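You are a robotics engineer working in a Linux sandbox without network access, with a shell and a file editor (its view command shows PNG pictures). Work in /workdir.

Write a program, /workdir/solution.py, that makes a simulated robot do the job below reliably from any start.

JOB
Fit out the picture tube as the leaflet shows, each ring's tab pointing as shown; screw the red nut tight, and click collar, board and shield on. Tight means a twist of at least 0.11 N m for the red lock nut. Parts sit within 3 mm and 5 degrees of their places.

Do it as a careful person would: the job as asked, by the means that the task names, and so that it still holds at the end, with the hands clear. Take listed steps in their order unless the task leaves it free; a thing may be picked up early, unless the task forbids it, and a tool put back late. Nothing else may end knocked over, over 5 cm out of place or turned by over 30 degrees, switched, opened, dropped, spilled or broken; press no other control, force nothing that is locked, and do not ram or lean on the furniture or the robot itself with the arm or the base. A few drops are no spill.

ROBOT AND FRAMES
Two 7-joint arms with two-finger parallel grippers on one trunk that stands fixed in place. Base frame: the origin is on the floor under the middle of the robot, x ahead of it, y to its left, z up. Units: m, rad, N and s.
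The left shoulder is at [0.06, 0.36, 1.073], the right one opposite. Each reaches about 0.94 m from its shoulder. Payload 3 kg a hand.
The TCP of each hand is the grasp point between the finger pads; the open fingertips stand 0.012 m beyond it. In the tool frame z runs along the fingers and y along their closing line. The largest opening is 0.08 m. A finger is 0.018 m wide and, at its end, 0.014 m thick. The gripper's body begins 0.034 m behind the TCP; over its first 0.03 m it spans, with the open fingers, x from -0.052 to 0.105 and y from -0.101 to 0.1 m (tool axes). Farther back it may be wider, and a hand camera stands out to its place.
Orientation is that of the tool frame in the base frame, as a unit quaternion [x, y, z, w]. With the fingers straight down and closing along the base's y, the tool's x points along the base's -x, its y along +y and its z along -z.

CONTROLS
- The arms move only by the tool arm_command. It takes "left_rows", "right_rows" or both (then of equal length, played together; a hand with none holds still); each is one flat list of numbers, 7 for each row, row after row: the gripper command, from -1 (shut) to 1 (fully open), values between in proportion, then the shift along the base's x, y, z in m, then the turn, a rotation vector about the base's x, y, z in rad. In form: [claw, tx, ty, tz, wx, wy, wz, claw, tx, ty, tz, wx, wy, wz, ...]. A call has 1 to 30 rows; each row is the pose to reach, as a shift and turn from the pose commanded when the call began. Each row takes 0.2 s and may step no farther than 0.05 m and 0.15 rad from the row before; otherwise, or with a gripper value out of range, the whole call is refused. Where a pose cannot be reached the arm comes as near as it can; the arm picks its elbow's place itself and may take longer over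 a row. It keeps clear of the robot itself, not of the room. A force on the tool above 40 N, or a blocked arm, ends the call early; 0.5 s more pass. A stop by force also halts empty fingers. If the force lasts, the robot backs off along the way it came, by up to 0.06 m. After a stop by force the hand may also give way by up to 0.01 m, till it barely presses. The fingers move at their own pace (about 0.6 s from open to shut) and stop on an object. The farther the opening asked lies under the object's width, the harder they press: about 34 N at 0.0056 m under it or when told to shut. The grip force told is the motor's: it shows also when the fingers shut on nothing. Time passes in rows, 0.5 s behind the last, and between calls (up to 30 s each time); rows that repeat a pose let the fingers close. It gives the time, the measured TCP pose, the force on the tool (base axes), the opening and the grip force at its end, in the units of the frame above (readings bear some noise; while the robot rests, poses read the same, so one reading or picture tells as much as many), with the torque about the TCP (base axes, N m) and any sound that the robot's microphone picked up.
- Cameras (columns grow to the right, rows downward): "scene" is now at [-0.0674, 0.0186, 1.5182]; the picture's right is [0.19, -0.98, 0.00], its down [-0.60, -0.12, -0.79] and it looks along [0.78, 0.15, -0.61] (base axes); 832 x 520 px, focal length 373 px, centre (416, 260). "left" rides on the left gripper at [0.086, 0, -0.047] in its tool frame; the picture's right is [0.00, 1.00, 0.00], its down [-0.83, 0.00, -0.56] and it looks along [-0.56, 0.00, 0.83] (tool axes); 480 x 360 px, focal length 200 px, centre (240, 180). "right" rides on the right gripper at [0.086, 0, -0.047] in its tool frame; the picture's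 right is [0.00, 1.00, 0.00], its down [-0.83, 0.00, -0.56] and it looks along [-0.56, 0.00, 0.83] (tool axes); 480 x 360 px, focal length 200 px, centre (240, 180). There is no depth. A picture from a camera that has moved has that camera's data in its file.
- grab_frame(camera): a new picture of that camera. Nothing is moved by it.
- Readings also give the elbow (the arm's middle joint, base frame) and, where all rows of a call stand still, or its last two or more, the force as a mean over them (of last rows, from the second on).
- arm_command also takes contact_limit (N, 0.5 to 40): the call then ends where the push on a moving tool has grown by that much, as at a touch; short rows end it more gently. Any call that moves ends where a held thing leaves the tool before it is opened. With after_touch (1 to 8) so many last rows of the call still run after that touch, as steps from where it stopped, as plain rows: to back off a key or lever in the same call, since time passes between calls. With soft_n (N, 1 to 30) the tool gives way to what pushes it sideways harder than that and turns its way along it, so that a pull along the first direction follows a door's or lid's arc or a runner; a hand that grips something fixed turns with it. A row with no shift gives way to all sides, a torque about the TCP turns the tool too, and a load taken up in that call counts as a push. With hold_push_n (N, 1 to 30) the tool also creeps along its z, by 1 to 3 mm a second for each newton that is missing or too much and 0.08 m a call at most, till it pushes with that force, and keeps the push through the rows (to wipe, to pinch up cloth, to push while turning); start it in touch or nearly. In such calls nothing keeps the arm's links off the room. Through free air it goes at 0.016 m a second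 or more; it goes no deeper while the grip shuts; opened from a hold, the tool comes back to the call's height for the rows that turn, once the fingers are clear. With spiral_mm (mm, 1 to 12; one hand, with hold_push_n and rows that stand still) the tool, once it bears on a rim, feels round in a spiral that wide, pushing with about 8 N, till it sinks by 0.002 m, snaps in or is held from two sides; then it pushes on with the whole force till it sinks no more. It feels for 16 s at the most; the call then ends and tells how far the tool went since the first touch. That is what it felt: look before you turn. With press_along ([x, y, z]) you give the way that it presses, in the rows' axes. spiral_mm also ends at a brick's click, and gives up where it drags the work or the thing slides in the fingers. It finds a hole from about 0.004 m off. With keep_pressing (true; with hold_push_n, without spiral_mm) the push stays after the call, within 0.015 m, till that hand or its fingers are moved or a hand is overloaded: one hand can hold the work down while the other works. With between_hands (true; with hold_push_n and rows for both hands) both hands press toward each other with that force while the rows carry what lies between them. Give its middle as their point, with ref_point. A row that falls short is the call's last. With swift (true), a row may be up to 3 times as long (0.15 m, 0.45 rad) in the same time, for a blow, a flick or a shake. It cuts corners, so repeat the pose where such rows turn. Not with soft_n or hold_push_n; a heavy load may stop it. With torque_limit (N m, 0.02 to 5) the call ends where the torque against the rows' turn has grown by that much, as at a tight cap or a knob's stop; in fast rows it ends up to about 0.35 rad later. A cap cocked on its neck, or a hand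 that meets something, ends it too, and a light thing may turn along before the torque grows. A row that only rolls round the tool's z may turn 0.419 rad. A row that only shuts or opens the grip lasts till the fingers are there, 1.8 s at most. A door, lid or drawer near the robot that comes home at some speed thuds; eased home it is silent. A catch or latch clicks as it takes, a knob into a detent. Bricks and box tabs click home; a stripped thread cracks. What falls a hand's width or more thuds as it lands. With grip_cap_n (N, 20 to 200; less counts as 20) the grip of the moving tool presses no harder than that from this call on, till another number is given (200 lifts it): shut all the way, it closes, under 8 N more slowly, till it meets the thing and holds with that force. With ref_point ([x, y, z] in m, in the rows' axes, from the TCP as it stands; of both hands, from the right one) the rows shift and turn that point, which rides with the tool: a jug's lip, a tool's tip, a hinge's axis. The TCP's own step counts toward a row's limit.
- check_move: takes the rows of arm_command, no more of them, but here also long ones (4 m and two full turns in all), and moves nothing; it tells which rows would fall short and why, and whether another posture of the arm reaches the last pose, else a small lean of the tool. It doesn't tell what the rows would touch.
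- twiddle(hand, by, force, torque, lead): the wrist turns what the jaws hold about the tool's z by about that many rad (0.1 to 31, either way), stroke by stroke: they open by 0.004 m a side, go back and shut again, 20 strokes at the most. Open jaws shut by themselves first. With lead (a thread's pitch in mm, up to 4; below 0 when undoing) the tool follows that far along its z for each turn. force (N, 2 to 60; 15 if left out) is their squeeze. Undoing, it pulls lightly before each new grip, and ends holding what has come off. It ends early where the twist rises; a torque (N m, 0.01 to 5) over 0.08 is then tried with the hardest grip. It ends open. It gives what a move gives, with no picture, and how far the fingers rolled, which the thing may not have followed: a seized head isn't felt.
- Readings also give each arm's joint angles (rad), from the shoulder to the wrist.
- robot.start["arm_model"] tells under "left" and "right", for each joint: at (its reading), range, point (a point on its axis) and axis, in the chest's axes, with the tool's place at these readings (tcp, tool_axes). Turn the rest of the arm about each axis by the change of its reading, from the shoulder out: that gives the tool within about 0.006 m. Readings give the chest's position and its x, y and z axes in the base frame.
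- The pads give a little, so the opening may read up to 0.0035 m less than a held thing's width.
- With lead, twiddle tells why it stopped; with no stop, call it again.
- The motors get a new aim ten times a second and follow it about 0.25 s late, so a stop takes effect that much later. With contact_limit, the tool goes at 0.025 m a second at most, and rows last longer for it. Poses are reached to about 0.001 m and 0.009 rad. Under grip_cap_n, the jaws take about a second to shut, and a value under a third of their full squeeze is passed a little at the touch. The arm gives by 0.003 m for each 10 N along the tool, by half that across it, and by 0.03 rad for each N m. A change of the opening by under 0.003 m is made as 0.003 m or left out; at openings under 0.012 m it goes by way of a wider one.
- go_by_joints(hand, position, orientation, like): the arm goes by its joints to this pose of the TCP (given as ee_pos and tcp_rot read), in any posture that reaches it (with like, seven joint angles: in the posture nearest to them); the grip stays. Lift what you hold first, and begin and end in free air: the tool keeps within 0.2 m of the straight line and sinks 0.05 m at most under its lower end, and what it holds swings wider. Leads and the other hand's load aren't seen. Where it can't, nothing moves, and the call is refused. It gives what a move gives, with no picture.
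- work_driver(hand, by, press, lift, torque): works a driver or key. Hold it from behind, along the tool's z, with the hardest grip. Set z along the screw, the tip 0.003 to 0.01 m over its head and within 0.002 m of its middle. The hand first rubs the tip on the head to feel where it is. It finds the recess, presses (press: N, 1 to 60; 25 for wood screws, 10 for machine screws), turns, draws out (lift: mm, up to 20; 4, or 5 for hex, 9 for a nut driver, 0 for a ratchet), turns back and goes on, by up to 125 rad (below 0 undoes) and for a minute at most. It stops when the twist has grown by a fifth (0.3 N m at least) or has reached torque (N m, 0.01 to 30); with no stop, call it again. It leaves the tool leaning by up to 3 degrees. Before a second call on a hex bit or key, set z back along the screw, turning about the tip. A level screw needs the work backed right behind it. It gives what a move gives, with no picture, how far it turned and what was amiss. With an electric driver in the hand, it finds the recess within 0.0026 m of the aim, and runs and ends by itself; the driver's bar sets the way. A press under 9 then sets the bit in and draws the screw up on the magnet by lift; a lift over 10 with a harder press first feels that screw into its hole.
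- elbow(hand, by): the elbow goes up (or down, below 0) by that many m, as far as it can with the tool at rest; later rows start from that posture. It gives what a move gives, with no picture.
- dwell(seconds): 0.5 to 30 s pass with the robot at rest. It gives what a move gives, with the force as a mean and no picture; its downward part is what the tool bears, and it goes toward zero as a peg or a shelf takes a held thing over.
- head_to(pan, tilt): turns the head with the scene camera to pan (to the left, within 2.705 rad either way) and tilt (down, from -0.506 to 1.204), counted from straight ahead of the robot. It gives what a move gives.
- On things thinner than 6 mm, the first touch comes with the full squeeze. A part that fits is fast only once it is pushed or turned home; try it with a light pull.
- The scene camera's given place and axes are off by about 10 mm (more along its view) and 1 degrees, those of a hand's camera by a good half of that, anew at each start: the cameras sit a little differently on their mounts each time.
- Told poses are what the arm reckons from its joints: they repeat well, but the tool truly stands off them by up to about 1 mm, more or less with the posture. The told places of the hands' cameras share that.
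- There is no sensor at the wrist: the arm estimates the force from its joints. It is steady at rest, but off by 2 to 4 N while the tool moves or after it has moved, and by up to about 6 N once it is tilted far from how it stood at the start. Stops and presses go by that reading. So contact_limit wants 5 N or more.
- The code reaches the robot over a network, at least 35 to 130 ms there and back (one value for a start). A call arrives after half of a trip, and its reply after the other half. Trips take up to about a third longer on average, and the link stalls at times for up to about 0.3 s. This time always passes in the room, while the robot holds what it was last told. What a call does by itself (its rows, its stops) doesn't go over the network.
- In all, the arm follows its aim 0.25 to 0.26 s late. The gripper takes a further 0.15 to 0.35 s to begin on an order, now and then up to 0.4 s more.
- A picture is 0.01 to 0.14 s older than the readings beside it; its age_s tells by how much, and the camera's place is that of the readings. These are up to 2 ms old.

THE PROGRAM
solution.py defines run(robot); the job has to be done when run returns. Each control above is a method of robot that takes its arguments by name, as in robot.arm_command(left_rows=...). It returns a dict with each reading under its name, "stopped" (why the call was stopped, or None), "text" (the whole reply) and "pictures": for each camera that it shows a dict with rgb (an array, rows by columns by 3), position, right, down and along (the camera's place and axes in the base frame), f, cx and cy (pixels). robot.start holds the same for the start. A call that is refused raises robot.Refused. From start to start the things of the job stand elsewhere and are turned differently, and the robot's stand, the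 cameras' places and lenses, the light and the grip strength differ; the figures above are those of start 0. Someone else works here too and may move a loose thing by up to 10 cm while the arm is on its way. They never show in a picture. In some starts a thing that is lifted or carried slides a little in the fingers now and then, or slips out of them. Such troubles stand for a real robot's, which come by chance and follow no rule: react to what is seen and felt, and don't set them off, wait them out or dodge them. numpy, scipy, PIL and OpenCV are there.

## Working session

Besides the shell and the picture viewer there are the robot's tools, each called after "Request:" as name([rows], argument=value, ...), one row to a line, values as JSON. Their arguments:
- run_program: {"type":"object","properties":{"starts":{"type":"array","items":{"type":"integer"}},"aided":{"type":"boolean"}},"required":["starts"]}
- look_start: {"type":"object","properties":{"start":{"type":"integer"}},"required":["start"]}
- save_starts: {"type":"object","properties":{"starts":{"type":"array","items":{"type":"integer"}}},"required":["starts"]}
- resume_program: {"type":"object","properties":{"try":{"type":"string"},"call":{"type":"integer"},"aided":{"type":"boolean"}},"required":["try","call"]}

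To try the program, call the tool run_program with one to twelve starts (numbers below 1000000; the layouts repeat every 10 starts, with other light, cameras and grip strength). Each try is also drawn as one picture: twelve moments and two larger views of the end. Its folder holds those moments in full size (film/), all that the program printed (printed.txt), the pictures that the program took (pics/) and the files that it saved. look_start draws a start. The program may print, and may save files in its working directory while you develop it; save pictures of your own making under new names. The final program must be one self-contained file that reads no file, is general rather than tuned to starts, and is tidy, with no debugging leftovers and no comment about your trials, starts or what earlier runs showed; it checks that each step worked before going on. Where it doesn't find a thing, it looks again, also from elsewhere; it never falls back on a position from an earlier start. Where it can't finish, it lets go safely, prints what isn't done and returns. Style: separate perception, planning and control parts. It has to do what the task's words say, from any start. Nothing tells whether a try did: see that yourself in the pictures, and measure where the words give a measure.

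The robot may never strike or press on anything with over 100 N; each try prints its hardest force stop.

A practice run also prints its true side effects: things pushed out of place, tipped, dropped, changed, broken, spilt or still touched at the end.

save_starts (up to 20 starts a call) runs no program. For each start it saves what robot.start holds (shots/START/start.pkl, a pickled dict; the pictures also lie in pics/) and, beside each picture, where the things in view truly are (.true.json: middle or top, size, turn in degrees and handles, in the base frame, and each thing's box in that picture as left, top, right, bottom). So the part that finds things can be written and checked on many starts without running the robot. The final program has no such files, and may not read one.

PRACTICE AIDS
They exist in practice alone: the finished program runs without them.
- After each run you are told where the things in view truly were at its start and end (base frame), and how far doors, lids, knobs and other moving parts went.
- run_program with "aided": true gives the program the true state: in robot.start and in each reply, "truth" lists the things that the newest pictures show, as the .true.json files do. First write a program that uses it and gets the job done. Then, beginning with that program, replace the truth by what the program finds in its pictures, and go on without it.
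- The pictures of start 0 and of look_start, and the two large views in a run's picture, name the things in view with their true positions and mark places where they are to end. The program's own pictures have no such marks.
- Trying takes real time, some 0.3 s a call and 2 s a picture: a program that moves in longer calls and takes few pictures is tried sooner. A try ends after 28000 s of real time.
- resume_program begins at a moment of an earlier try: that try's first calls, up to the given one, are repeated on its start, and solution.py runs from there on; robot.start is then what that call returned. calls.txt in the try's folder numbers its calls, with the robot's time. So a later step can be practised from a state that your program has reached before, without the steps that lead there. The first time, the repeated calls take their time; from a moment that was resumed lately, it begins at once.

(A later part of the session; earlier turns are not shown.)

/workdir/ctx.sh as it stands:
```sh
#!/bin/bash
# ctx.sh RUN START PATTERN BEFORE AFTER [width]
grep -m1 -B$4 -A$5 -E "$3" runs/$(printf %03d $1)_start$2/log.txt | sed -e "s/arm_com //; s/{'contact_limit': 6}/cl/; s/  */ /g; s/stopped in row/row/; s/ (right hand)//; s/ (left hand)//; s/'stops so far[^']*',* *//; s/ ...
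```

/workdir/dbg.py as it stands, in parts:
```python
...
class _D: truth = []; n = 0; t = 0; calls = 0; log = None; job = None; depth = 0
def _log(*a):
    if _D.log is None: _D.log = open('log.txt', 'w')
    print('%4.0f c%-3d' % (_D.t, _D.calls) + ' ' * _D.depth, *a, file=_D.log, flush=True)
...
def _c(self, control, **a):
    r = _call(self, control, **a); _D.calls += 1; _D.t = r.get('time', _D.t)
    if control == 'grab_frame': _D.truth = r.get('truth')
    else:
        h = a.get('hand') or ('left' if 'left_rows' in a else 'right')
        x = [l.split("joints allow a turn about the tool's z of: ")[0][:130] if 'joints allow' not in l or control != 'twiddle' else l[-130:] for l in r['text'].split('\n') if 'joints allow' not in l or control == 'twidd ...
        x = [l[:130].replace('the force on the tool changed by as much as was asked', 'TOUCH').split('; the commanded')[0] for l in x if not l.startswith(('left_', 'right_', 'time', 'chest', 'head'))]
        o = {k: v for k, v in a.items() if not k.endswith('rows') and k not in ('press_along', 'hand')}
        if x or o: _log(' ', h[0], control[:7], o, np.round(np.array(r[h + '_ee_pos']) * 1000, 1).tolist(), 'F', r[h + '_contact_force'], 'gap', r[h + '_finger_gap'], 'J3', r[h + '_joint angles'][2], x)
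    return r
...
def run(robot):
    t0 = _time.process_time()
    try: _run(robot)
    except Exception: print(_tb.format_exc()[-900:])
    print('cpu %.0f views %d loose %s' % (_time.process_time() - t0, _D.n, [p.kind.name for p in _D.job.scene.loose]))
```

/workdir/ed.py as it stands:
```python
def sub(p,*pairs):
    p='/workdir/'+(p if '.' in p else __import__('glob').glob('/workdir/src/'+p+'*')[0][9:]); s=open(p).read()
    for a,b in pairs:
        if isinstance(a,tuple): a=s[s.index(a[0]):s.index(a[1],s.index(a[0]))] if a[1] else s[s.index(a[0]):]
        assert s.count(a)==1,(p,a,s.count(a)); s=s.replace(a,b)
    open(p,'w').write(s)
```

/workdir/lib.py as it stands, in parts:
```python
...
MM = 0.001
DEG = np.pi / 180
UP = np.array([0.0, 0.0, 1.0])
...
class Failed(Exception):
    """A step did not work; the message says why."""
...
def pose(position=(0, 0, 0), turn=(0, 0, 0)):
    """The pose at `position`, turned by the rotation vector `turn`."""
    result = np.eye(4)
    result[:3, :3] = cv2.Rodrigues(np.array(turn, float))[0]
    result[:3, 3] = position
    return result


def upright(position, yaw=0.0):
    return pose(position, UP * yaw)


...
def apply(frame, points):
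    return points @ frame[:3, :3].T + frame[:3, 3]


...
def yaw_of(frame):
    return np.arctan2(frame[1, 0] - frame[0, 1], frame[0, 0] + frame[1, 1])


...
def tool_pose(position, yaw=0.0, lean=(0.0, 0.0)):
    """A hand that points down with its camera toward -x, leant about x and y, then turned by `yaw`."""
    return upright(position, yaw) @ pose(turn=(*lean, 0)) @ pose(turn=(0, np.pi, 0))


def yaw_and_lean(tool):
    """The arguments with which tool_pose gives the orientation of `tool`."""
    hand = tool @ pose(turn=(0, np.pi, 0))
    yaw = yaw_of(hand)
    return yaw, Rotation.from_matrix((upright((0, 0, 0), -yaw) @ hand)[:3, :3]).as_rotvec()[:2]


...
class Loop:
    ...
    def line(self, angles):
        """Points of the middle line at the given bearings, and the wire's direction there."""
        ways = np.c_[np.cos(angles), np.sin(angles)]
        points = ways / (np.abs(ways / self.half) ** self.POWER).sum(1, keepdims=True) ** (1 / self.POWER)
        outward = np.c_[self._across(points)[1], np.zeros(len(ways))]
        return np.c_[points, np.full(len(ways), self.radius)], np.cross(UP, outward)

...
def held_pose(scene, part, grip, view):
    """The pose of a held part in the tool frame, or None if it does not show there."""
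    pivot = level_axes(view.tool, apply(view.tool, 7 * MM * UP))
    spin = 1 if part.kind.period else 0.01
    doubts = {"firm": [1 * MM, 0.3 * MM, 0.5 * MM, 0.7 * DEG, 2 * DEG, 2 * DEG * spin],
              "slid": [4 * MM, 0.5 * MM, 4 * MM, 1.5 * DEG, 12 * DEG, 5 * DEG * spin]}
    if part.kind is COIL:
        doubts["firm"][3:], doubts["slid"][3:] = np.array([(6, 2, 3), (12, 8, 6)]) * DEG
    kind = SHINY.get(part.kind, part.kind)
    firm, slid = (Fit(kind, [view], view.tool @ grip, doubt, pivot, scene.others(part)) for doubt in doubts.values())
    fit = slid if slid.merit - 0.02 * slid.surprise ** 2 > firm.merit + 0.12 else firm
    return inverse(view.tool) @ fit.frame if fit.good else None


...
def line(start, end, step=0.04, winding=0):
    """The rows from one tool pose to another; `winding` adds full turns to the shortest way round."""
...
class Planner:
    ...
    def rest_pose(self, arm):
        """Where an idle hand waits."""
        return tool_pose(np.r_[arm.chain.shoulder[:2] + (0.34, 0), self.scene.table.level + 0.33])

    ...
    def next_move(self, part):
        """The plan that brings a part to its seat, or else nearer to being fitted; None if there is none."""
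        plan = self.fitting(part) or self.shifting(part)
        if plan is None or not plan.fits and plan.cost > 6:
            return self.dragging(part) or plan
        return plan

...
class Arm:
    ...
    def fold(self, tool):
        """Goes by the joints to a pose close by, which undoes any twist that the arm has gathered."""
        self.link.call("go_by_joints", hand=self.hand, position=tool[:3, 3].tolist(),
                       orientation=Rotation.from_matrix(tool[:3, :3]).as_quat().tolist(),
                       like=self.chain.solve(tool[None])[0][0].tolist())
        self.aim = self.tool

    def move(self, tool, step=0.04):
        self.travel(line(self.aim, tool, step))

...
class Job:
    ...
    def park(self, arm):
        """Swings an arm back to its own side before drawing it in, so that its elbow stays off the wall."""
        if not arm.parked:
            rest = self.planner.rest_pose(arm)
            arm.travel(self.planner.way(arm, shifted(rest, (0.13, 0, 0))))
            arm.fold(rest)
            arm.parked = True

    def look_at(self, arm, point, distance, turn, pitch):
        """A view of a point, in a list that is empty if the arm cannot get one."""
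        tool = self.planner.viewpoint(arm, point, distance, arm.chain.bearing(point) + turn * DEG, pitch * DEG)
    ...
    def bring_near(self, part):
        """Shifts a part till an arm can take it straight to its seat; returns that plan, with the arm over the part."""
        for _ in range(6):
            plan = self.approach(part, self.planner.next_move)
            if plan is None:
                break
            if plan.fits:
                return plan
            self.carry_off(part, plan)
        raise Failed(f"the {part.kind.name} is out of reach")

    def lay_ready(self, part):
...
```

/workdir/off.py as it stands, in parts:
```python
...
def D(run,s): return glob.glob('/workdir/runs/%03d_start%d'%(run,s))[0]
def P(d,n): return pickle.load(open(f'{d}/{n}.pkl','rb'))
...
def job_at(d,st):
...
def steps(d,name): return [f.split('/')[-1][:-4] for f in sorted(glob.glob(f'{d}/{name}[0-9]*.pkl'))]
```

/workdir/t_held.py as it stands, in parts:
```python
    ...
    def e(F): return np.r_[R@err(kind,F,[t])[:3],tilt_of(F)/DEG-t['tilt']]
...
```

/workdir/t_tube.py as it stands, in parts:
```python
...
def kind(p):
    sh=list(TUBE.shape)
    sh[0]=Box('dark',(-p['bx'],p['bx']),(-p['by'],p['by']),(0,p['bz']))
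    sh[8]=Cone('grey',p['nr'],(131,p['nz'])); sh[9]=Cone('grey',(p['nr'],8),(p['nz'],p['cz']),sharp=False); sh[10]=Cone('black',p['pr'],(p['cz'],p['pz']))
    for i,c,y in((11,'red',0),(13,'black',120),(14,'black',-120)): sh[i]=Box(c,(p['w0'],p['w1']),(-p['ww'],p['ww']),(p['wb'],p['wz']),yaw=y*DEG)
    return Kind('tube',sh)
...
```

```bash
cd /workdir; cat off.py; cat t_plan.py; cat mk.sh build.sh ed.py lg.py; ls runs | tail -40
```

```text
"offline replay helpers"
import glob, pickle, numpy as np, lib
from lib import *
from tools import grid, save, up, overlay
np.set_printoptions(precision=2, suppress=True, linewidth=200)
def D(run,s): return glob.glob('/workdir/runs/%03d_start%d'%(run,s))[0]
def P(d,n): return pickle.load(open(f'{d}/{n}.pkl','rb'))
def V(d,n,st=None):
    p,h,tool,gap,truth=P(d,'v%03d'%n); v=View(p,h,tool,gap); v.truth=truth; v.n=n
    if st:
        c=Calibration(); c.mount=st['mount']; c.tint=st['tint']; c.correct(v)
    return v
class FakeRobot:
    class Refused(Exception): pass
    def __init__(s,d): s.start=P(d,'start')
def job_at(d,st):
    j=Job(FakeRobot(d)); j.calibration.mount=st['mount']; j.calibration.tint=st['tint']
    sc=j.scene=Scene(Area(*st['table'])); j.planner=Planner(sc,j.arms)
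    for t,f,l in zip([sc.tube,sc.tray,*sc.parts],st['frames'],st['lost']): t.frame,t.lost=f,l
    for p,l in zip(sc.parts,st['loose']):
        if not l: sc.mount(p)
    try:
        _,(corner,g),fx=P(d,'room'); c=Clutter.__new__(Clutter); c.corner,c.grid=corner,np.float64(g); sc.clutter=c
        sc.fixtures=[Body(Kind('leaflet',[Box(None,*np.c_[lo,hi]/MM)]),f) for f,lo,hi in fx]
    except FileNotFoundError: pass
    return j
TN = {'tube': 'picture tube', 'coil': 'blue degaussing coil', 'yoke': 'deflection yoke', 'purple ring': 'purple magnet ring', 'green ring': 'green magnet ring', 'yellow ring': 'yellow magnet ring', 'spacer': 'white spacer', 'nut': 'red lock nut', 'collar': 'steel neck collar', 'board': 'brown neck board', 'shield': 'tin shield', 'ring board': 'ring board'}
def err(kind,frame,truth):
    T=[t for t in truth or [] if t['name']==TN[kind.name]]
    if not T or frame is None: return np.full(4,np.nan)
    m={'yoke':np.array([0,0,.035]),'tube':np.array([0,0,.108])}.get(kind.name,(kind.skin.min(0)+kind.skin.max(0))/2)
    c=apply(frame,m); t=min(T,key=lambda t:norm(t['centre']-c))
    return np.r_[(c-t['centre'])*1000, wrap(yaw_of(frame)-(t['yaw']-90)*DEG,kind.period)/DEG if kind.period else 0]
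def steps(d,name): return [f.split('/')[-1][:-4] for f in sorted(glob.glob(f'{d}/{name}[0-9]*.pkl'))]
from tools import *
import lib,time,sys
from lib import *
np.set_printoptions(precision=3,suppress=True,linewidth=200)
class A:
    def __init__(s,st,h):
        s.hand=h; s.chain=Chain(st['arm_model'][h],pose(st['chest position'])); s.parked=False; s.load=None; s.gap=s.opening=0.08
        s.park()
    def park(s): s.put(tool_pose(np.r_[s.chain.shoulder[:2]+[0.34,0],1.19]))
    def put(s,T): s.aim=s.tool=T; s.joints=s.chain.solve(T[None])[0][0]
for s in map(int,sys.argv[1:]):
    st,_=survey(s); tab,bodies,cl,lf=pickle.load(open(f'v/full{s}.pkl','rb'))
    tab.frame[2,3]=0.86
    sc=Scene(tab); sc.clutter=cl; sc.fixtures=[lf]; B=list(bodies)
    for t in sc.things:
        i=[n for n,_ in B].index(t.kind.name); t.frame=B.pop(i)[1]
    sc.tube.frame[2,3]=0.86
    arms=[A(st,h) for h in HANDS]; pl=Planner(sc,arms); out=[]; t0=time.time(); rows=0
    def take(a):
        for o in arms:
            if o is not a: o.park(); o.parked=True
        a.parked=False
    def go(a,T,tag):
        global rows
        try: rows+=len(pl.way(a,T))
        except Failed: out.append(tag); pickle.dump((a.hand,a.aim,T,a.gap,len(sc.loose),[(t.frame) for t in sc.parts],a.load and sc.parts.index(a.load),getattr(a,'grip',None)),open(f'v/noway{s}{tag}.pkl','wb'))
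    def sim(p,t,fit):
        a=t.arm; take(a); a.gap=a.opening=t.grasp.opening
        T=p.frame@t.grasp.approach; go(a,raised(T,0.05),'NOWAY1')
        a.put(raised(T,0.09 if p.kind is COIL else 0.05)); a.load=p; a.grip=inverse(t.grasp.tool); a.gap=a.opening=t.grasp.width
        G=raised(t.goal@t.grasp.tool,pl.hover_height(p.kind,t.goal) if fit else 0.04); go(a,G,'NOWAY2')
        a.put(raised(G,0.02)); a.load=None; p.frame=t.goal
    def near(p):
        for _ in range(5):
            if pl.fitting(p): return True
            r=pl.shifting(p)
            d=pl.dragging(p) if r is None or r.cost>6 else None
            if d:
                a=d.arm; site=apply(pl.resting(p),UP*FLAT_TOPS[p.kind]); T=[d.tool(site,0),d.tool(site,1)]; take(a); a.gap=a.opening=0; go(a,raised(T[0],0.04),'NOWAY3'); a.put(raised(T[-1],0.04))
                y,l=yaw_and_lean(T[0]); tip=lambda T: apply(T,UP*FINGERTIP)
                p.frame=upright(np.r_[(p.frame[:3,3]+tip(T[-1])-tip(T[0]))[:2],0.86],yaw_of(p.frame))
                out.append('<%s drag %d,%d,%d>%d @%.3f,%.3f>'%(p.kind.name,y/DEG,*l/DEG,yaw_and_lean(T[-1])[0]/DEG,*p.frame[:2,3]))
            elif r:
                out.append('[%s %s%d/%.1f@%.2f,%.2f]'%(p.kind.name,r.arm.hand[0],round(r.grasp.lean/DEG),r.cost,*r.goal[:2,3])); sim(p,r,False)
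            else: return False
    for p in list(sc.parts):
        if p.kind is COIL and (sc.burdens(p) or not pl.fitting(p)):
            y=sc.parts[1]; r=pl.shifting(y,p); out.append('[yoke%d %s]'%(len(sc.burdens(p)),r and (r.goal[:2,3]-sc.parts[0].frame[:2,3],round(r.cost,1)))); r and sim(y,r,False)
        if p.kind in(YOKE,PURPLE): near(sc.parts[10])
        if not near(p): out.append(p.kind.name+' NONE'); sc.mount(p); continue
        t=pl.fitting(p)
        out.append('%s:%s%d/%.1f'%(p.kind.name[:3],t.arm.hand[0],round(t.grasp.lean/DEG),t.cost)); sim(p,t,True); sc.mount(p)
    print(s,round(time.time()-t0),rows,' '.join(out))
#!/bin/bash
cd /workdir && ./build.sh && cat lib.py dbg.py > solution.py && python3 -c "import solution"
#!/bin/bash
cd /workdir && cat src/*.py > lib.py && python3 -c "import lib"
def sub(p,*pairs):
    p='/workdir/'+(p if '.' in p else __import__('glob').glob('/workdir/src/'+p+'*')[0][9:]); s=open(p).read()
    for a,b in pairs:
        if isinstance(a,tuple): a=s[s.index(a[0]):s.index(a[1],s.index(a[0]))] if a[1] else s[s.index(a[0]):]
        assert s.count(a)==1,(p,a,s.count(a)); s=s.replace(a,b)
    open(p,'w').write(s)
"compact log: only notable lines. usage: lg.py run start [from-pattern] [-a]"
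import sys,re,glob,numpy as np
run=int(sys.argv[1]); starts=sys.argv[2].split(',') if len(sys.argv)>2 and sys.argv[2]!='*' else [d.split('start')[1] for d in sorted(glob.glob('runs/%03d_start*'%run))]
pat=sys.argv[3] if len(sys.argv)>3 else ''; full='-a' in sys.argv; lim=int(sys.argv[-1]) if len(sys.argv)>4 and sys.argv[-1].isdigit() else 999
for s in starts:
    print('==',s); on=not pat; n=0
    for l in open('runs/%03d_start%s/log.txt'%(run,s)):
        l=re.sub(r' +',' ',l.rstrip()); on=on or bool(re.search(pat,l))
        if not on: continue
        show=full or bool(re.search('FAILED|RECOVER|LOST|NONE|DRAG|SET_DOWN|FIND|spiral|snap|twiddle|held thing|leant|blocked|NOTE',l))
        m=re.search(r'ERR \[(.*?)\] yaw (\S+)',l)
        if m:
            e=np.array(m[1].split(),float); show|=np.abs(e).max()>2.2 or abs(float(m[2]))>2.5
        if show and n<lim:
            n+=1; l=l.replace("arm_com ","").replace("'contact_limit': 6","cl").replace("stopped in row","row").replace(" (right hand)","").replace(" (left hand)","")
            print(l[:300 if 'spiral' in l or 'twiddle' in l else 200])
014_start11
014_start12
014_start13
014_start14
014_start15
014_start16
014_start19
015_start1
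016_start1
017_start1
017_start5
017_start7
017_start9
018_start1
018_start5
018_start7
018_start9
019_start0
019_start21
019_start3
019_start8
020_start3
021_start8
022_start20
022_start22
022_start23
022_start24
022_start25
022_start26
022_start27
022_start29
023_start30
023_start31
023_start32
023_start33
023_start34
023_start36
023_start37
023_start38
024_start36
```

```bash
cd /workdir; ./ctx.sh 023 34 "fingers did not close" 12 6 200 | head -80
```

```text
grep: runs/019_start34/log.txt: No such file or directory
```

```bash
cd /workdir; cat ctx.sh; grep -n -B14 -A4 "did not close" runs/023_start34/log.txt | cut -c1-200 | head -70; ls runs/024_start36 | head; cat runs/024_start36/printed.txt | tail -20
```

```text
#!/bin/bash
# ctx.sh RUN START PATTERN BEFORE AFTER [width]
grep -m1 -B$4 -A$5 -E "$3" runs/$(printf %03d $1)_start$2/log.txt | sed -e "s/arm_com //; s/{'contact_limit': 6}/cl/; s/  */ /g; s/stopped in row/row/; s/ (right hand)//; s/ (left hand)//; s/'stops so far[^']*',* *//; s/the \(left\|right\) tool went since the first touch/went/; s/hold_push_n/push/" | cut -c1-${6:-210}
26- 140 c75      l arm_com {'contact_limit': 6} [729.6, 239.1, 943.6] F [-0.1, -1.3, 0.5] gap 0.009 J3 0.222 []
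27- 144 c78   fitted_pose v28 coil [671.0, 167.7, 882.2] y-165 t0 ERR [-0.   0.7  0.2] yaw -0 tilt 0 off[ 0.3  0.5 -0.1  0.  -0.5  0.1] | 0.90/0.92 0.85/0.94 0.84/0.87 0.44/0.53
28- 144 c78   track_tube v28 [670.1, 167.1, 860.3] y15 t0 ERR [-0.8 -0.2  0.3] yaw -0 tilt 0 | 0.44/0.39
29- 144 c78  APPROACH board
30- 155 c83   confirm v30 board [931.9, 191.1, 859.6] y79 t0 ERR [ 0.8  0.1 -0.2] yaw 0 tilt 0 | 0.54/0.89 0.54/0.87 0.49/0.83 0.51/0.83
31- 155 c83  DRAG board left shift [-91.4  40.7   0. ] turn -20
32- 160 c86     l arm_com {'contact_limit': 6} [937.7, 198.8, 895.9] F [1.0, -1.5, 3.8] gap 0.0 J3 0.237 ['stopped in row 10 (left hand): TOUCH']
33- 166 c87     l arm_com {'hold_push_n': 8} [850.4, 237.0, 896.0] F [3.1, -4.2, 7.5] gap 0.0 J3 0.309 []
34- 168 c89  APPROACH board
35- 168 c89   FIND board
36- 178 c93    find_things v32 tube [670, 167, 860]; yoke [681, 444, 861]; purple ring [692, -32, 876]; spacer [772, -158, 877]; green ring [698, -98, 876]; spacer [766, -92, 877]; yellow ring [704, -
37- 184 c97   confirm v34 board [841.1, 233.2, 859.9] y59 t0 ERR [0.1 0.2 0.2] yaw 0 tilt 0 | 0.57/0.87 0.58/0.87 0.56/0.81 0.54/0.82
38- 184 c97  TAKE board left yaw 0 lean 15 cost 2.8 goal [0.79, 0.353, 0.861]
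39- 192 c102    l arm_com {'contact_limit': 6} [841.4, 234.7, 874.3] F [-1.0, -2.0, 1.8] gap 0.08 J3 0.084 ['stopped in row 11 (left hand): TOUCH']
40: 196 c105  FAILED the fingers did not close on the board
41- 196 c105 RECOVER
42- 198 c106 APPROACH board
43- 202 c110  confirm v36 board [841.4, 233.5, 859.5] y59 t0 ERR [ 0.4  0.5 -0.2] yaw 0 tilt 0 | 0.53/0.79 0.52/0.76 0.55/0.79 0.54/0.80
44- 202 c110 TAKE board left yaw 0 lean 15 cost 3.1 goal [0.79, 0.353, 0.861]
45- 210 c115    l arm_com {'contact_limit': 6} [836.2, 224.3, 874.2] F [0.4, -1.4, 1.8] gap 0.0797 J3 0.079 ['stopped in row 11 (left hand): TOUCH']
46: 214 c118  FAILED the fingers did not close on the board
47- 214 c118 RECOVER
48- 216 c119 ATTEMPT yoke
49- 216 c119  APPROACH yoke
50- 223 c123   confirm v38 yoke [674.9, 445.1, 863.9] y158 t5 ERR [-0.2  0.6  0.7] yaw -1 tilt 4 | 0.63/0.62 0.70/0.67 0.70/0.69 0.63/0.62 0.70/0.69 0.69/0.68
calls.txt
film
film.png
printed.txt
solution.py
{'right_ee_pos': [0.4475, -0.2597, 1.1669], 'right_tcp_rot': [-0.13, 0.991, 0.002, 0.019], 'right_contact_force': [0.2, -0.4, 0.6], 'right_finger_gap': 0.042, 'right_grip_force': 0.1, 'right_joint angles': [0.545, -0.546, -0.237, 2.353, -0.131, 1.286, 0.112], 'right_elbow': [-0.012, -0.4258, 1.385], "right joints allow a turn about the tool's z of": [3.142, -4.712]}
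time: 624.8
left_ee_pos: [0.3998, 0.3596, 1.1898]
left_tcp_rot: [0.001, 1.0, -0.003, -0.001]
left_contact_force: [1.6, 0.4, 1.3]
left_moment: [-0.02, 0.11, 0.09]
left_finger_gap: 0.06
left_grip_force: 0.1
left_joint angles: [0.035, -0.696, -0.026, 2.405, -0.012, 1.435, 0.014]
left_elbow: [-0.0791, 0.3671, 1.3679]
right_ee_pos: [0.4475, -0.2597, 1.1669]
right_tcp_rot: [-0.13, 0.991, 0.002, 0.019]
right_contact_force: [0.2, -0.4, 0.6]
right_moment: [0.13, 0.19, -0.01]
right_finger_gap: 0.042
right_grip_force: 0.1
right_joint angles: [0.545, -0.546, -0.237, 2.353, -0.131, 1.286, 0.112]
right_elbo
```

```bash
cd /workdir; cat > t_board.py <<'E'
"simulate the board's way with ideal execution"
import sys,time
from off import *
import lib
for run,s in [(23,30),(23,32),(23,33),(23,34),(23,36),(23,38),(22,20),(22,22),(22,23),(22,24),(22,26),(21,8),(22,25),(22,29)]:
    d=D(run,s)
    for f in steps(d,'confirm'):
        st,b=P(d,f)
        if b[0]==10: break
    else: print(run,s,'no board'); continue
    j=job_at(d,st); pl=j.planner; p=j.scene.parts[10]; out=[]; t0=time.time()
    for a in j.arms: a.aim=pl.rest_pose(a)
    out.append('@%s y%.0f loose%d'%(p.frame[:3,3].round(3),yaw_of(p.frame)/DEG,len(j.scene.loose)))
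    for k in range(6):
        m=pl.next_move(p)
        if m is None: out.append('NONE'); break
        if m.fits: out.append('FIT %.1f'%m.cost); break
        if isinstance(m,Drag):
            p.frame=upright(np.r_[(p.frame[:3,3]+m.shift)[:2],j.scene.table.level],yaw_of(p.frame)+m.turn); out.append('drag%s t%.0f c%.1f'%((m.shift[:2]*1000).round(),m.turn/DEG,m.cost))
        else:
            p.frame=m.goal; out.append('shift lean%.0f skew%.0f c%.1f'%(m.grasp.lean/DEG,(yaw_and_lean(m.grasp.approach)[0]-yaw_and_lean(m.grasp.tool)[0])/DEG,m.cost))
    print(run,s,'%.0fs'%(time.time()-t0),' | '.join(out),flush=True)
E
export OMP_NUM_THREADS=1; python3 t_board.py
```

```text
23 30 2s @[0.96 0.21 0.86] y-54 loose11 | drag[-119.   53.] t-40 c-4.8 | shift lean-15 skew0 c0.8 | FIT 0.2
23 32 2s @[0.89 0.21 0.86] y105 loose11 | drag[-65. 113.] t0 c0.7 | shift lean0 skew0 c0.9 | FIT 0.0
23 33 2s @[0.94 0.4  0.86] y-3 loose11 | drag[-130.    0.] t20 c-8.7 | FIT 1.5
23 34 2s @[0.93 0.19 0.86] y80 loose11 | drag[-91.  41.] t-20 c-8.3 | shift lean15 skew12 c2.6 | FIT 0.0
23 36 1s @[0.86 0.48 0.87] y-141 loose11 | shift lean15 skew0 c0.6 | FIT 0.2
23 38 0s @[0.95 0.51 0.86] y99 loose11 | shift lean25 skew12 c5.9 | FIT 0.0
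22 20 no board
22 22 1s @[0.89 0.21 0.86] y105 loose11 | drag[-65. 113.] t0 c-1.6 | FIT 1.8
22 23 2s @[0.95 0.4  0.86] y-3 loose11 | drag[-130.    0.] t20 c-9.5 | FIT 1.5
22 24 no board
22 26 no board
21 8 0s @[0.79 0.34 0.86] y138 loose2 | NONE
22 25 0s @[0.85 0.46 0.86] y-89 loose2 | FIT 0.5
22 29 0s @[0.81 0.5  0.86] y3 loose2 | FIT 0.5
```

```bash
cd /workdir; export OMP_NUM_THREADS=1; python3 - <<'E'
from ed import sub
sub('52',
 (('class Grasp:','def round_grasps'),'''class Grasp:
    """A way to hold a part; `tool` is the tool's pose in the part's frame.

    The pads meet the part at `site`, `depth` beyond the tool point (both in mm), the camera lies
    opposite to the bearing `yaw`, and the hand leans by `lean` about the closing line.
    """

    def __init__(self, site, yaw, lean, depth, width, cost=0.0):
        self.site, self.yaw, self.lean, self.width = np.array(site) * MM, yaw * DEG, lean * DEG, width * MM
        self.tool = tool_pose(self.site, self.yaw, (0, self.lean)) @ pose((0, 0, -depth * MM))
        self.opening = min(self.width + 14 * MM, 80 * MM)
        self.cost = cost + (lean / 25) ** 2


'''),
 (('def flat_grasps','def coil_grasps'),'''def flat_grasps(height, depths, sizes, offsets, leans):
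    """Grasps across either side of a rectangle, at its middle or off it."""
    grasps = []
    for yaw, offset in itertools.product((0, 90, 180, 270), offsets):
        length, width = np.roll(sizes, yaw // 90)
        site = apply(upright(UP * height, yaw * DEG), np.array([offset, 0, 0]))
        cost = abs(offset) / 15 + 0.3 * (length < width)
        grasps += [Grasp(site, yaw, lean, depth, width, cost + 0.5 * rank)
                   for lean in leans for rank, depth in enumerate(depths)]
    return grasps


'''),
 ("(0, -12, 12, -20, 20), steep, (0, -12, 12, -24, 24))","(0, -12, 12, -20, 20), steep)"),
 ("frame @ self.grasp.approach","frame @ self.grasp.tool"))
sub('54',("[frame @ grasp.approach for grasp in grasps]","[frame @ grasp.tool for grasp in grasps]"))
E
sed -i "s/'shift lean%.0f skew%.0f c%.1f'%(m.grasp.lean\/DEG,.*,m.cost))/'shift lean%.0f c%.1f'%(m.grasp.lean\/DEG,m.cost))/" t_board.py; grep -n approach src/*.py | grep -v "def approach\|self.approach("; ./build.sh; python3 t_board.py
```

```text
23 30 1s @[0.96 0.21 0.86] y-54 loose11 | drag[-119.   53.] t-40 c-4.8 | shift lean-15 c0.8 | FIT 0.2
23 32 1s @[0.89 0.21 0.86] y105 loose11 | drag[-65. 113.] t0 c0.7 | shift lean0 c0.9 | FIT 0.0
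23 33 2s @[0.94 0.4  0.86] y-3 loose11 | drag[-130.    0.] t20 c-8.7 | FIT 1.5
23 34 1s @[0.93 0.19 0.86] y80 loose11 | drag[-91.  41.] t-20 c-8.3 | shift lean0 c4.9 | FIT 0.0
23 36 0s @[0.86 0.48 0.87] y-141 loose11 | shift lean15 c0.6 | FIT 0.2
23 38 2s @[0.95 0.51 0.86] y99 loose11 | drag[-25. -43.] t20 c-0.6 | shift lean25 c2.4 | FIT 0.0
22 20 no board
22 22 1s @[0.89 0.21 0.86] y105 loose11 | drag[-65. 113.] t0 c-1.6 | FIT 1.8
22 23 2s @[0.95 0.4  0.86] y-3 loose11 | drag[-130.    0.] t20 c-9.5 | FIT 1.5
22 24 no board
22 26 no board
21 8 0s @[0.79 0.34 0.86] y138 loose2 | NONE
22 25 0s @[0.85 0.46 0.86] y-89 loose2 | FIT 0.5
22 29 0s @[0.81 0.5  0.86] y3 loose2 | FIT 0.5
```

```bash
cd /workdir; grep -B3 "slipped out" runs/0{19,20,21,22,23}_start*/log.txt | cut -c1-260 | sed 's/runs\///; s/\/log.txt//' | tail -50
```

```text
022_start27- 123 c67   held_pose v25 board [838.4, -457.6, 907.5] y-88 t1 ERR [ 1.3 -0.7  0.8] yaw 0 tilt 1 d[-0.7 -0.1  0.1 -0.3  0.3  0.5] | 0.25/0.60 0.29/0.26
022_start27- 123 c67  SET_DOWN
022_start27- 126 c68      r arm_com {} [815.4, -438.6, 1060.9] F [-0.3, -3.2, -0.9] gap 0.0 J3 0.119 ['stopped in row 5 (right hand): the held thing left the tool']
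022_start27: 126 c68    FAILED the board slipped out of the fingers
--
023_start33- 236 c127   held_pose v40 yoke [795.0, 263.6, 910.4] y45 t5 ERR [-0.   1.2  1.3] yaw -1 tilt 4 d[ 0.4  0.   0.2  0.  -0.1  0.7] | 0.63/0.61 0.65/0.61
023_start33- 236 c127  LINE_UP
023_start33- 238 c128      l arm_com {} [779.9, 258.9, 1093.0] F [-1.3, -1.0, -0.9] gap 0.0 J3 0.414 ['heard: thud', 'stopped in row 4 (left hand): the held thing left the tool']
023_start33: 238 c128    FAILED the yoke slipped out of the fingers
--
023_start34- 567 c315   held_pose v81 nut [777.7, -225.4, 923.4] y-5 t0 ERR [-0.4  0.6 -0.1] yaw 0 tilt 0 d[-0.   0.  -0.2 -0.  -0.   0. ] | 0.73/0.89 0.73/0.88
023_start34- 567 c315  LINE_UP
023_start34- 570 c316      r arm_com {} [711.9, -23.6, 1130.3] F [0.5, -0.5, -0.4] gap 0.0061 J3 0.396 ['heard: thud', 'stopped in row 11 (right hand): the held thing left the tool']
023_start34: 570 c316    FAILED the nut slipped out of the fingers
--
023_start34- 750 c371   held_pose v94 collar [709.6, -231.3, 923.8] y0 t1 ERR [-0.3 -0.2  0.3] yaw 0 tilt 2 d[ 0.1 -0.1 -0.5  0.   1.  -0. ] | 0.50/0.96 0.50/0.32
023_start34- 750 c371  LINE_UP
023_start34- 754 c372      r arm_com {} [681.9, -45.1, 1130.5] F [0.6, -1.5, -0.9] gap 0.0 J3 0.176 ['heard: thud', 'stopped in row 10 (right hand): the held thing left the tool']
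023_start34: 754 c372    FAILED the collar slipped out of the fingers
```

```bash
cd /workdir; export OMP_NUM_THREADS=1; python3 - <<'E'
from ed import sub
sub('42',("    fit = slid if slid.merit - 0.02 * slid.surprise ** 2 > firm.merit + 0.12 else firm\n",
"    fit = slid if slid.support > 0.6 and slid.merit - 0.02 * slid.surprise ** 2 > firm.merit + 0.12 else firm\n"))
sub('70',("""            arm.fold(rest)
""","""            try:
                arm.fold(rest)
            except Failed:
                arm.move(rest)
"""),
("""        raise Failed(f"the {part.kind.name} is out of reach")
""","""        part.lost = True
        raise Failed(f"the {part.kind.name} is out of reach")
"""))
sub('dbg.py',("if x or o: _log(","e = r[h + '_elbow']; _D.elb = min(getattr(_D, 'elb', 0), e[1])\n        if control == 'go_by_joints': o = {}; x = ['fold elbow %s' % e] + x\n        if x or o: _log("),
("print('cpu %.0f views %d loose %s' % (_time.process_time() - t0, _D.n,","print('cpu %.0f views %d elbow %.3f loose %s' % (_time.process_time() - t0, _D.n, _D.elb,"))
E
./mk.sh; cat t_held.py; python3 t_held.py all 2>&1 | tail -30
```

```text
"replay of held_pose calls"
from off import *
import glob,sys,collections
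from multiprocessing import Pool
KINDS=sys.argv[1].split(',')
_f=Fit.__init__; FITS=[]
def fi(s,*a,**k): _f(s,*a,**k); FITS.append(s)
Fit.__init__=fi
def one(a):
    d,name=a; st,(i,g,n)=P(d,name); kind=LEAFLET[i][0]
    if KINDS!=['all'] and kind.name.split()[-1] not in KINDS: return None
    v=V(d,n,st); j=job_at(d,st); part=j.scene.parts[i]; FITS.clear()
    r=held_pose(j.scene,part,g,v)
    R=v.tool[:3,:3].T
    T=[t for t in v.truth if t['name']==TN[kind.name]]
    if not T: return None
    t=min(T,key=lambda t:norm(np.array(t['centre'])-v.tool[:3,3]))
    def e(F): return np.r_[R@err(kind,F,[t])[:3],tilt_of(F)/DEG-t['tilt']]
    return d[-11:],n,kind.name.split()[-1],e(v.tool@g),e(v.tool@(g if r is None else r)),r is None,[(f.score,f.support,f.surprise,*e(f.frame)) for f in FITS]
jobs=[(d,n) for d in sorted(glob.glob('/workdir/runs/02[235-9]_start*')+glob.glob('/workdir/runs/0[3-9]*_start*')) for n in steps(d,'held_pose')]
with Pool(2) as p: R=[r for r in p.map(one,jobs,4) if r]
np.set_printoptions(precision=1)
for k in sorted({r[2] for r in R}):
    Q=[r for r in R if r[2]==k and np.abs(r[3][:3]).max()<6]; A=np.array([r[3] for r in Q]); B=np.array([r[4] for r in Q])
    print(k,len(Q),'none',sum(r[5] for r in Q),'prior rms',np.sqrt((A**2).mean(0)),'result mean',B.mean(0),'rms',np.sqrt((B**2).mean(0)),'max',np.abs(B).max(0),'firm',np.round(np.quantile([r[6][0][:2] for r in Q],(.1,.5),axis=0).T.ravel(),2).tolist())
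    if '-v' in sys.argv:
        for r in R:
            if r[2]==k and (np.abs(r[4][:3]).max()>2 or abs(r[4][3])>3 or r[5]): print('   ',r[0],r[1],r[3],r[4],'NONE'*r[5],*['%.2f/%.2f/%.1f'%f[:3]+str(np.array(f[3:])) for f in r[6]])
board 40 none 2 prior rms [1.  0.6 0.8 0.5] result mean [-0.3 -0.2  0.2  0.1] rms [1.  0.6 0.8 0.4] max [2.5 1.5 3.  0.8] firm [0.26, 0.39, 0.6, 0.77]
coil 20 none 0 prior rms [1.1 0.8 2.8 2.2] result mean [-0.3 -0.4  0.8  0.5] rms [0.8 0.7 1.5 0.8] max [1.4 1.7 4.3 1.7] firm [0.87, 0.91, 0.75, 0.92]
collar 27 none 1 prior rms [0.8 0.6 0.8 0.6] result mean [ 0.1  0.  -0.4  0.1] rms [0.7 0.6 0.7 0.6] max [1.6 1.5 2.5 1.4] firm [0.5, 0.5, 0.73, 0.82]
nut 35 none 0 prior rms [1.  0.7 0.9 0.6] result mean [-0.1  0.3 -0.3  0.1] rms [0.9 0.7 0.7 0.6] max [1.8 1.7 1.7 1.4] firm [0.66, 0.82, 0.73, 0.79]
ring 78 none 0 prior rms [0.9 0.7 1.1 0.8] result mean [ 0.4 -0.1 -0.5  0.1] rms [0.8 0.7 1.  0.7] max [3.3 1.6 3.  2.5] firm [0.6, 0.83, 0.73, 0.83]
shield 41 none 1 prior rms [1.1 0.7 0.8 4.4] result mean [ 0.3  0.  -0.2 -0.3] rms [1.1 0.7 0.7 4.1] max [ 3.7  1.8  2.9 25.6] firm [0.6, 0.71, 0.89, 0.98]
spacer 78 none 8 prior rms [0.9 0.8 1.  1.4] result mean [-0.1 -0.  -0.4  0.1] rms [0.9 0.8 0.9 1.6] max [3.2 1.7 3.3 5.8] firm [0.22, 0.41, 0.59, 0.73]
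yoke 45 none 5 prior rms [1.1 0.8 1.  0.7] result mean [ 0.3 -0.1 -0.6  0.2] rms [1.  0.7 1.  0.5] max [1.9 1.6 3.3 1.6] firm [0.54, 0.64, 0.5, 0.58]
```

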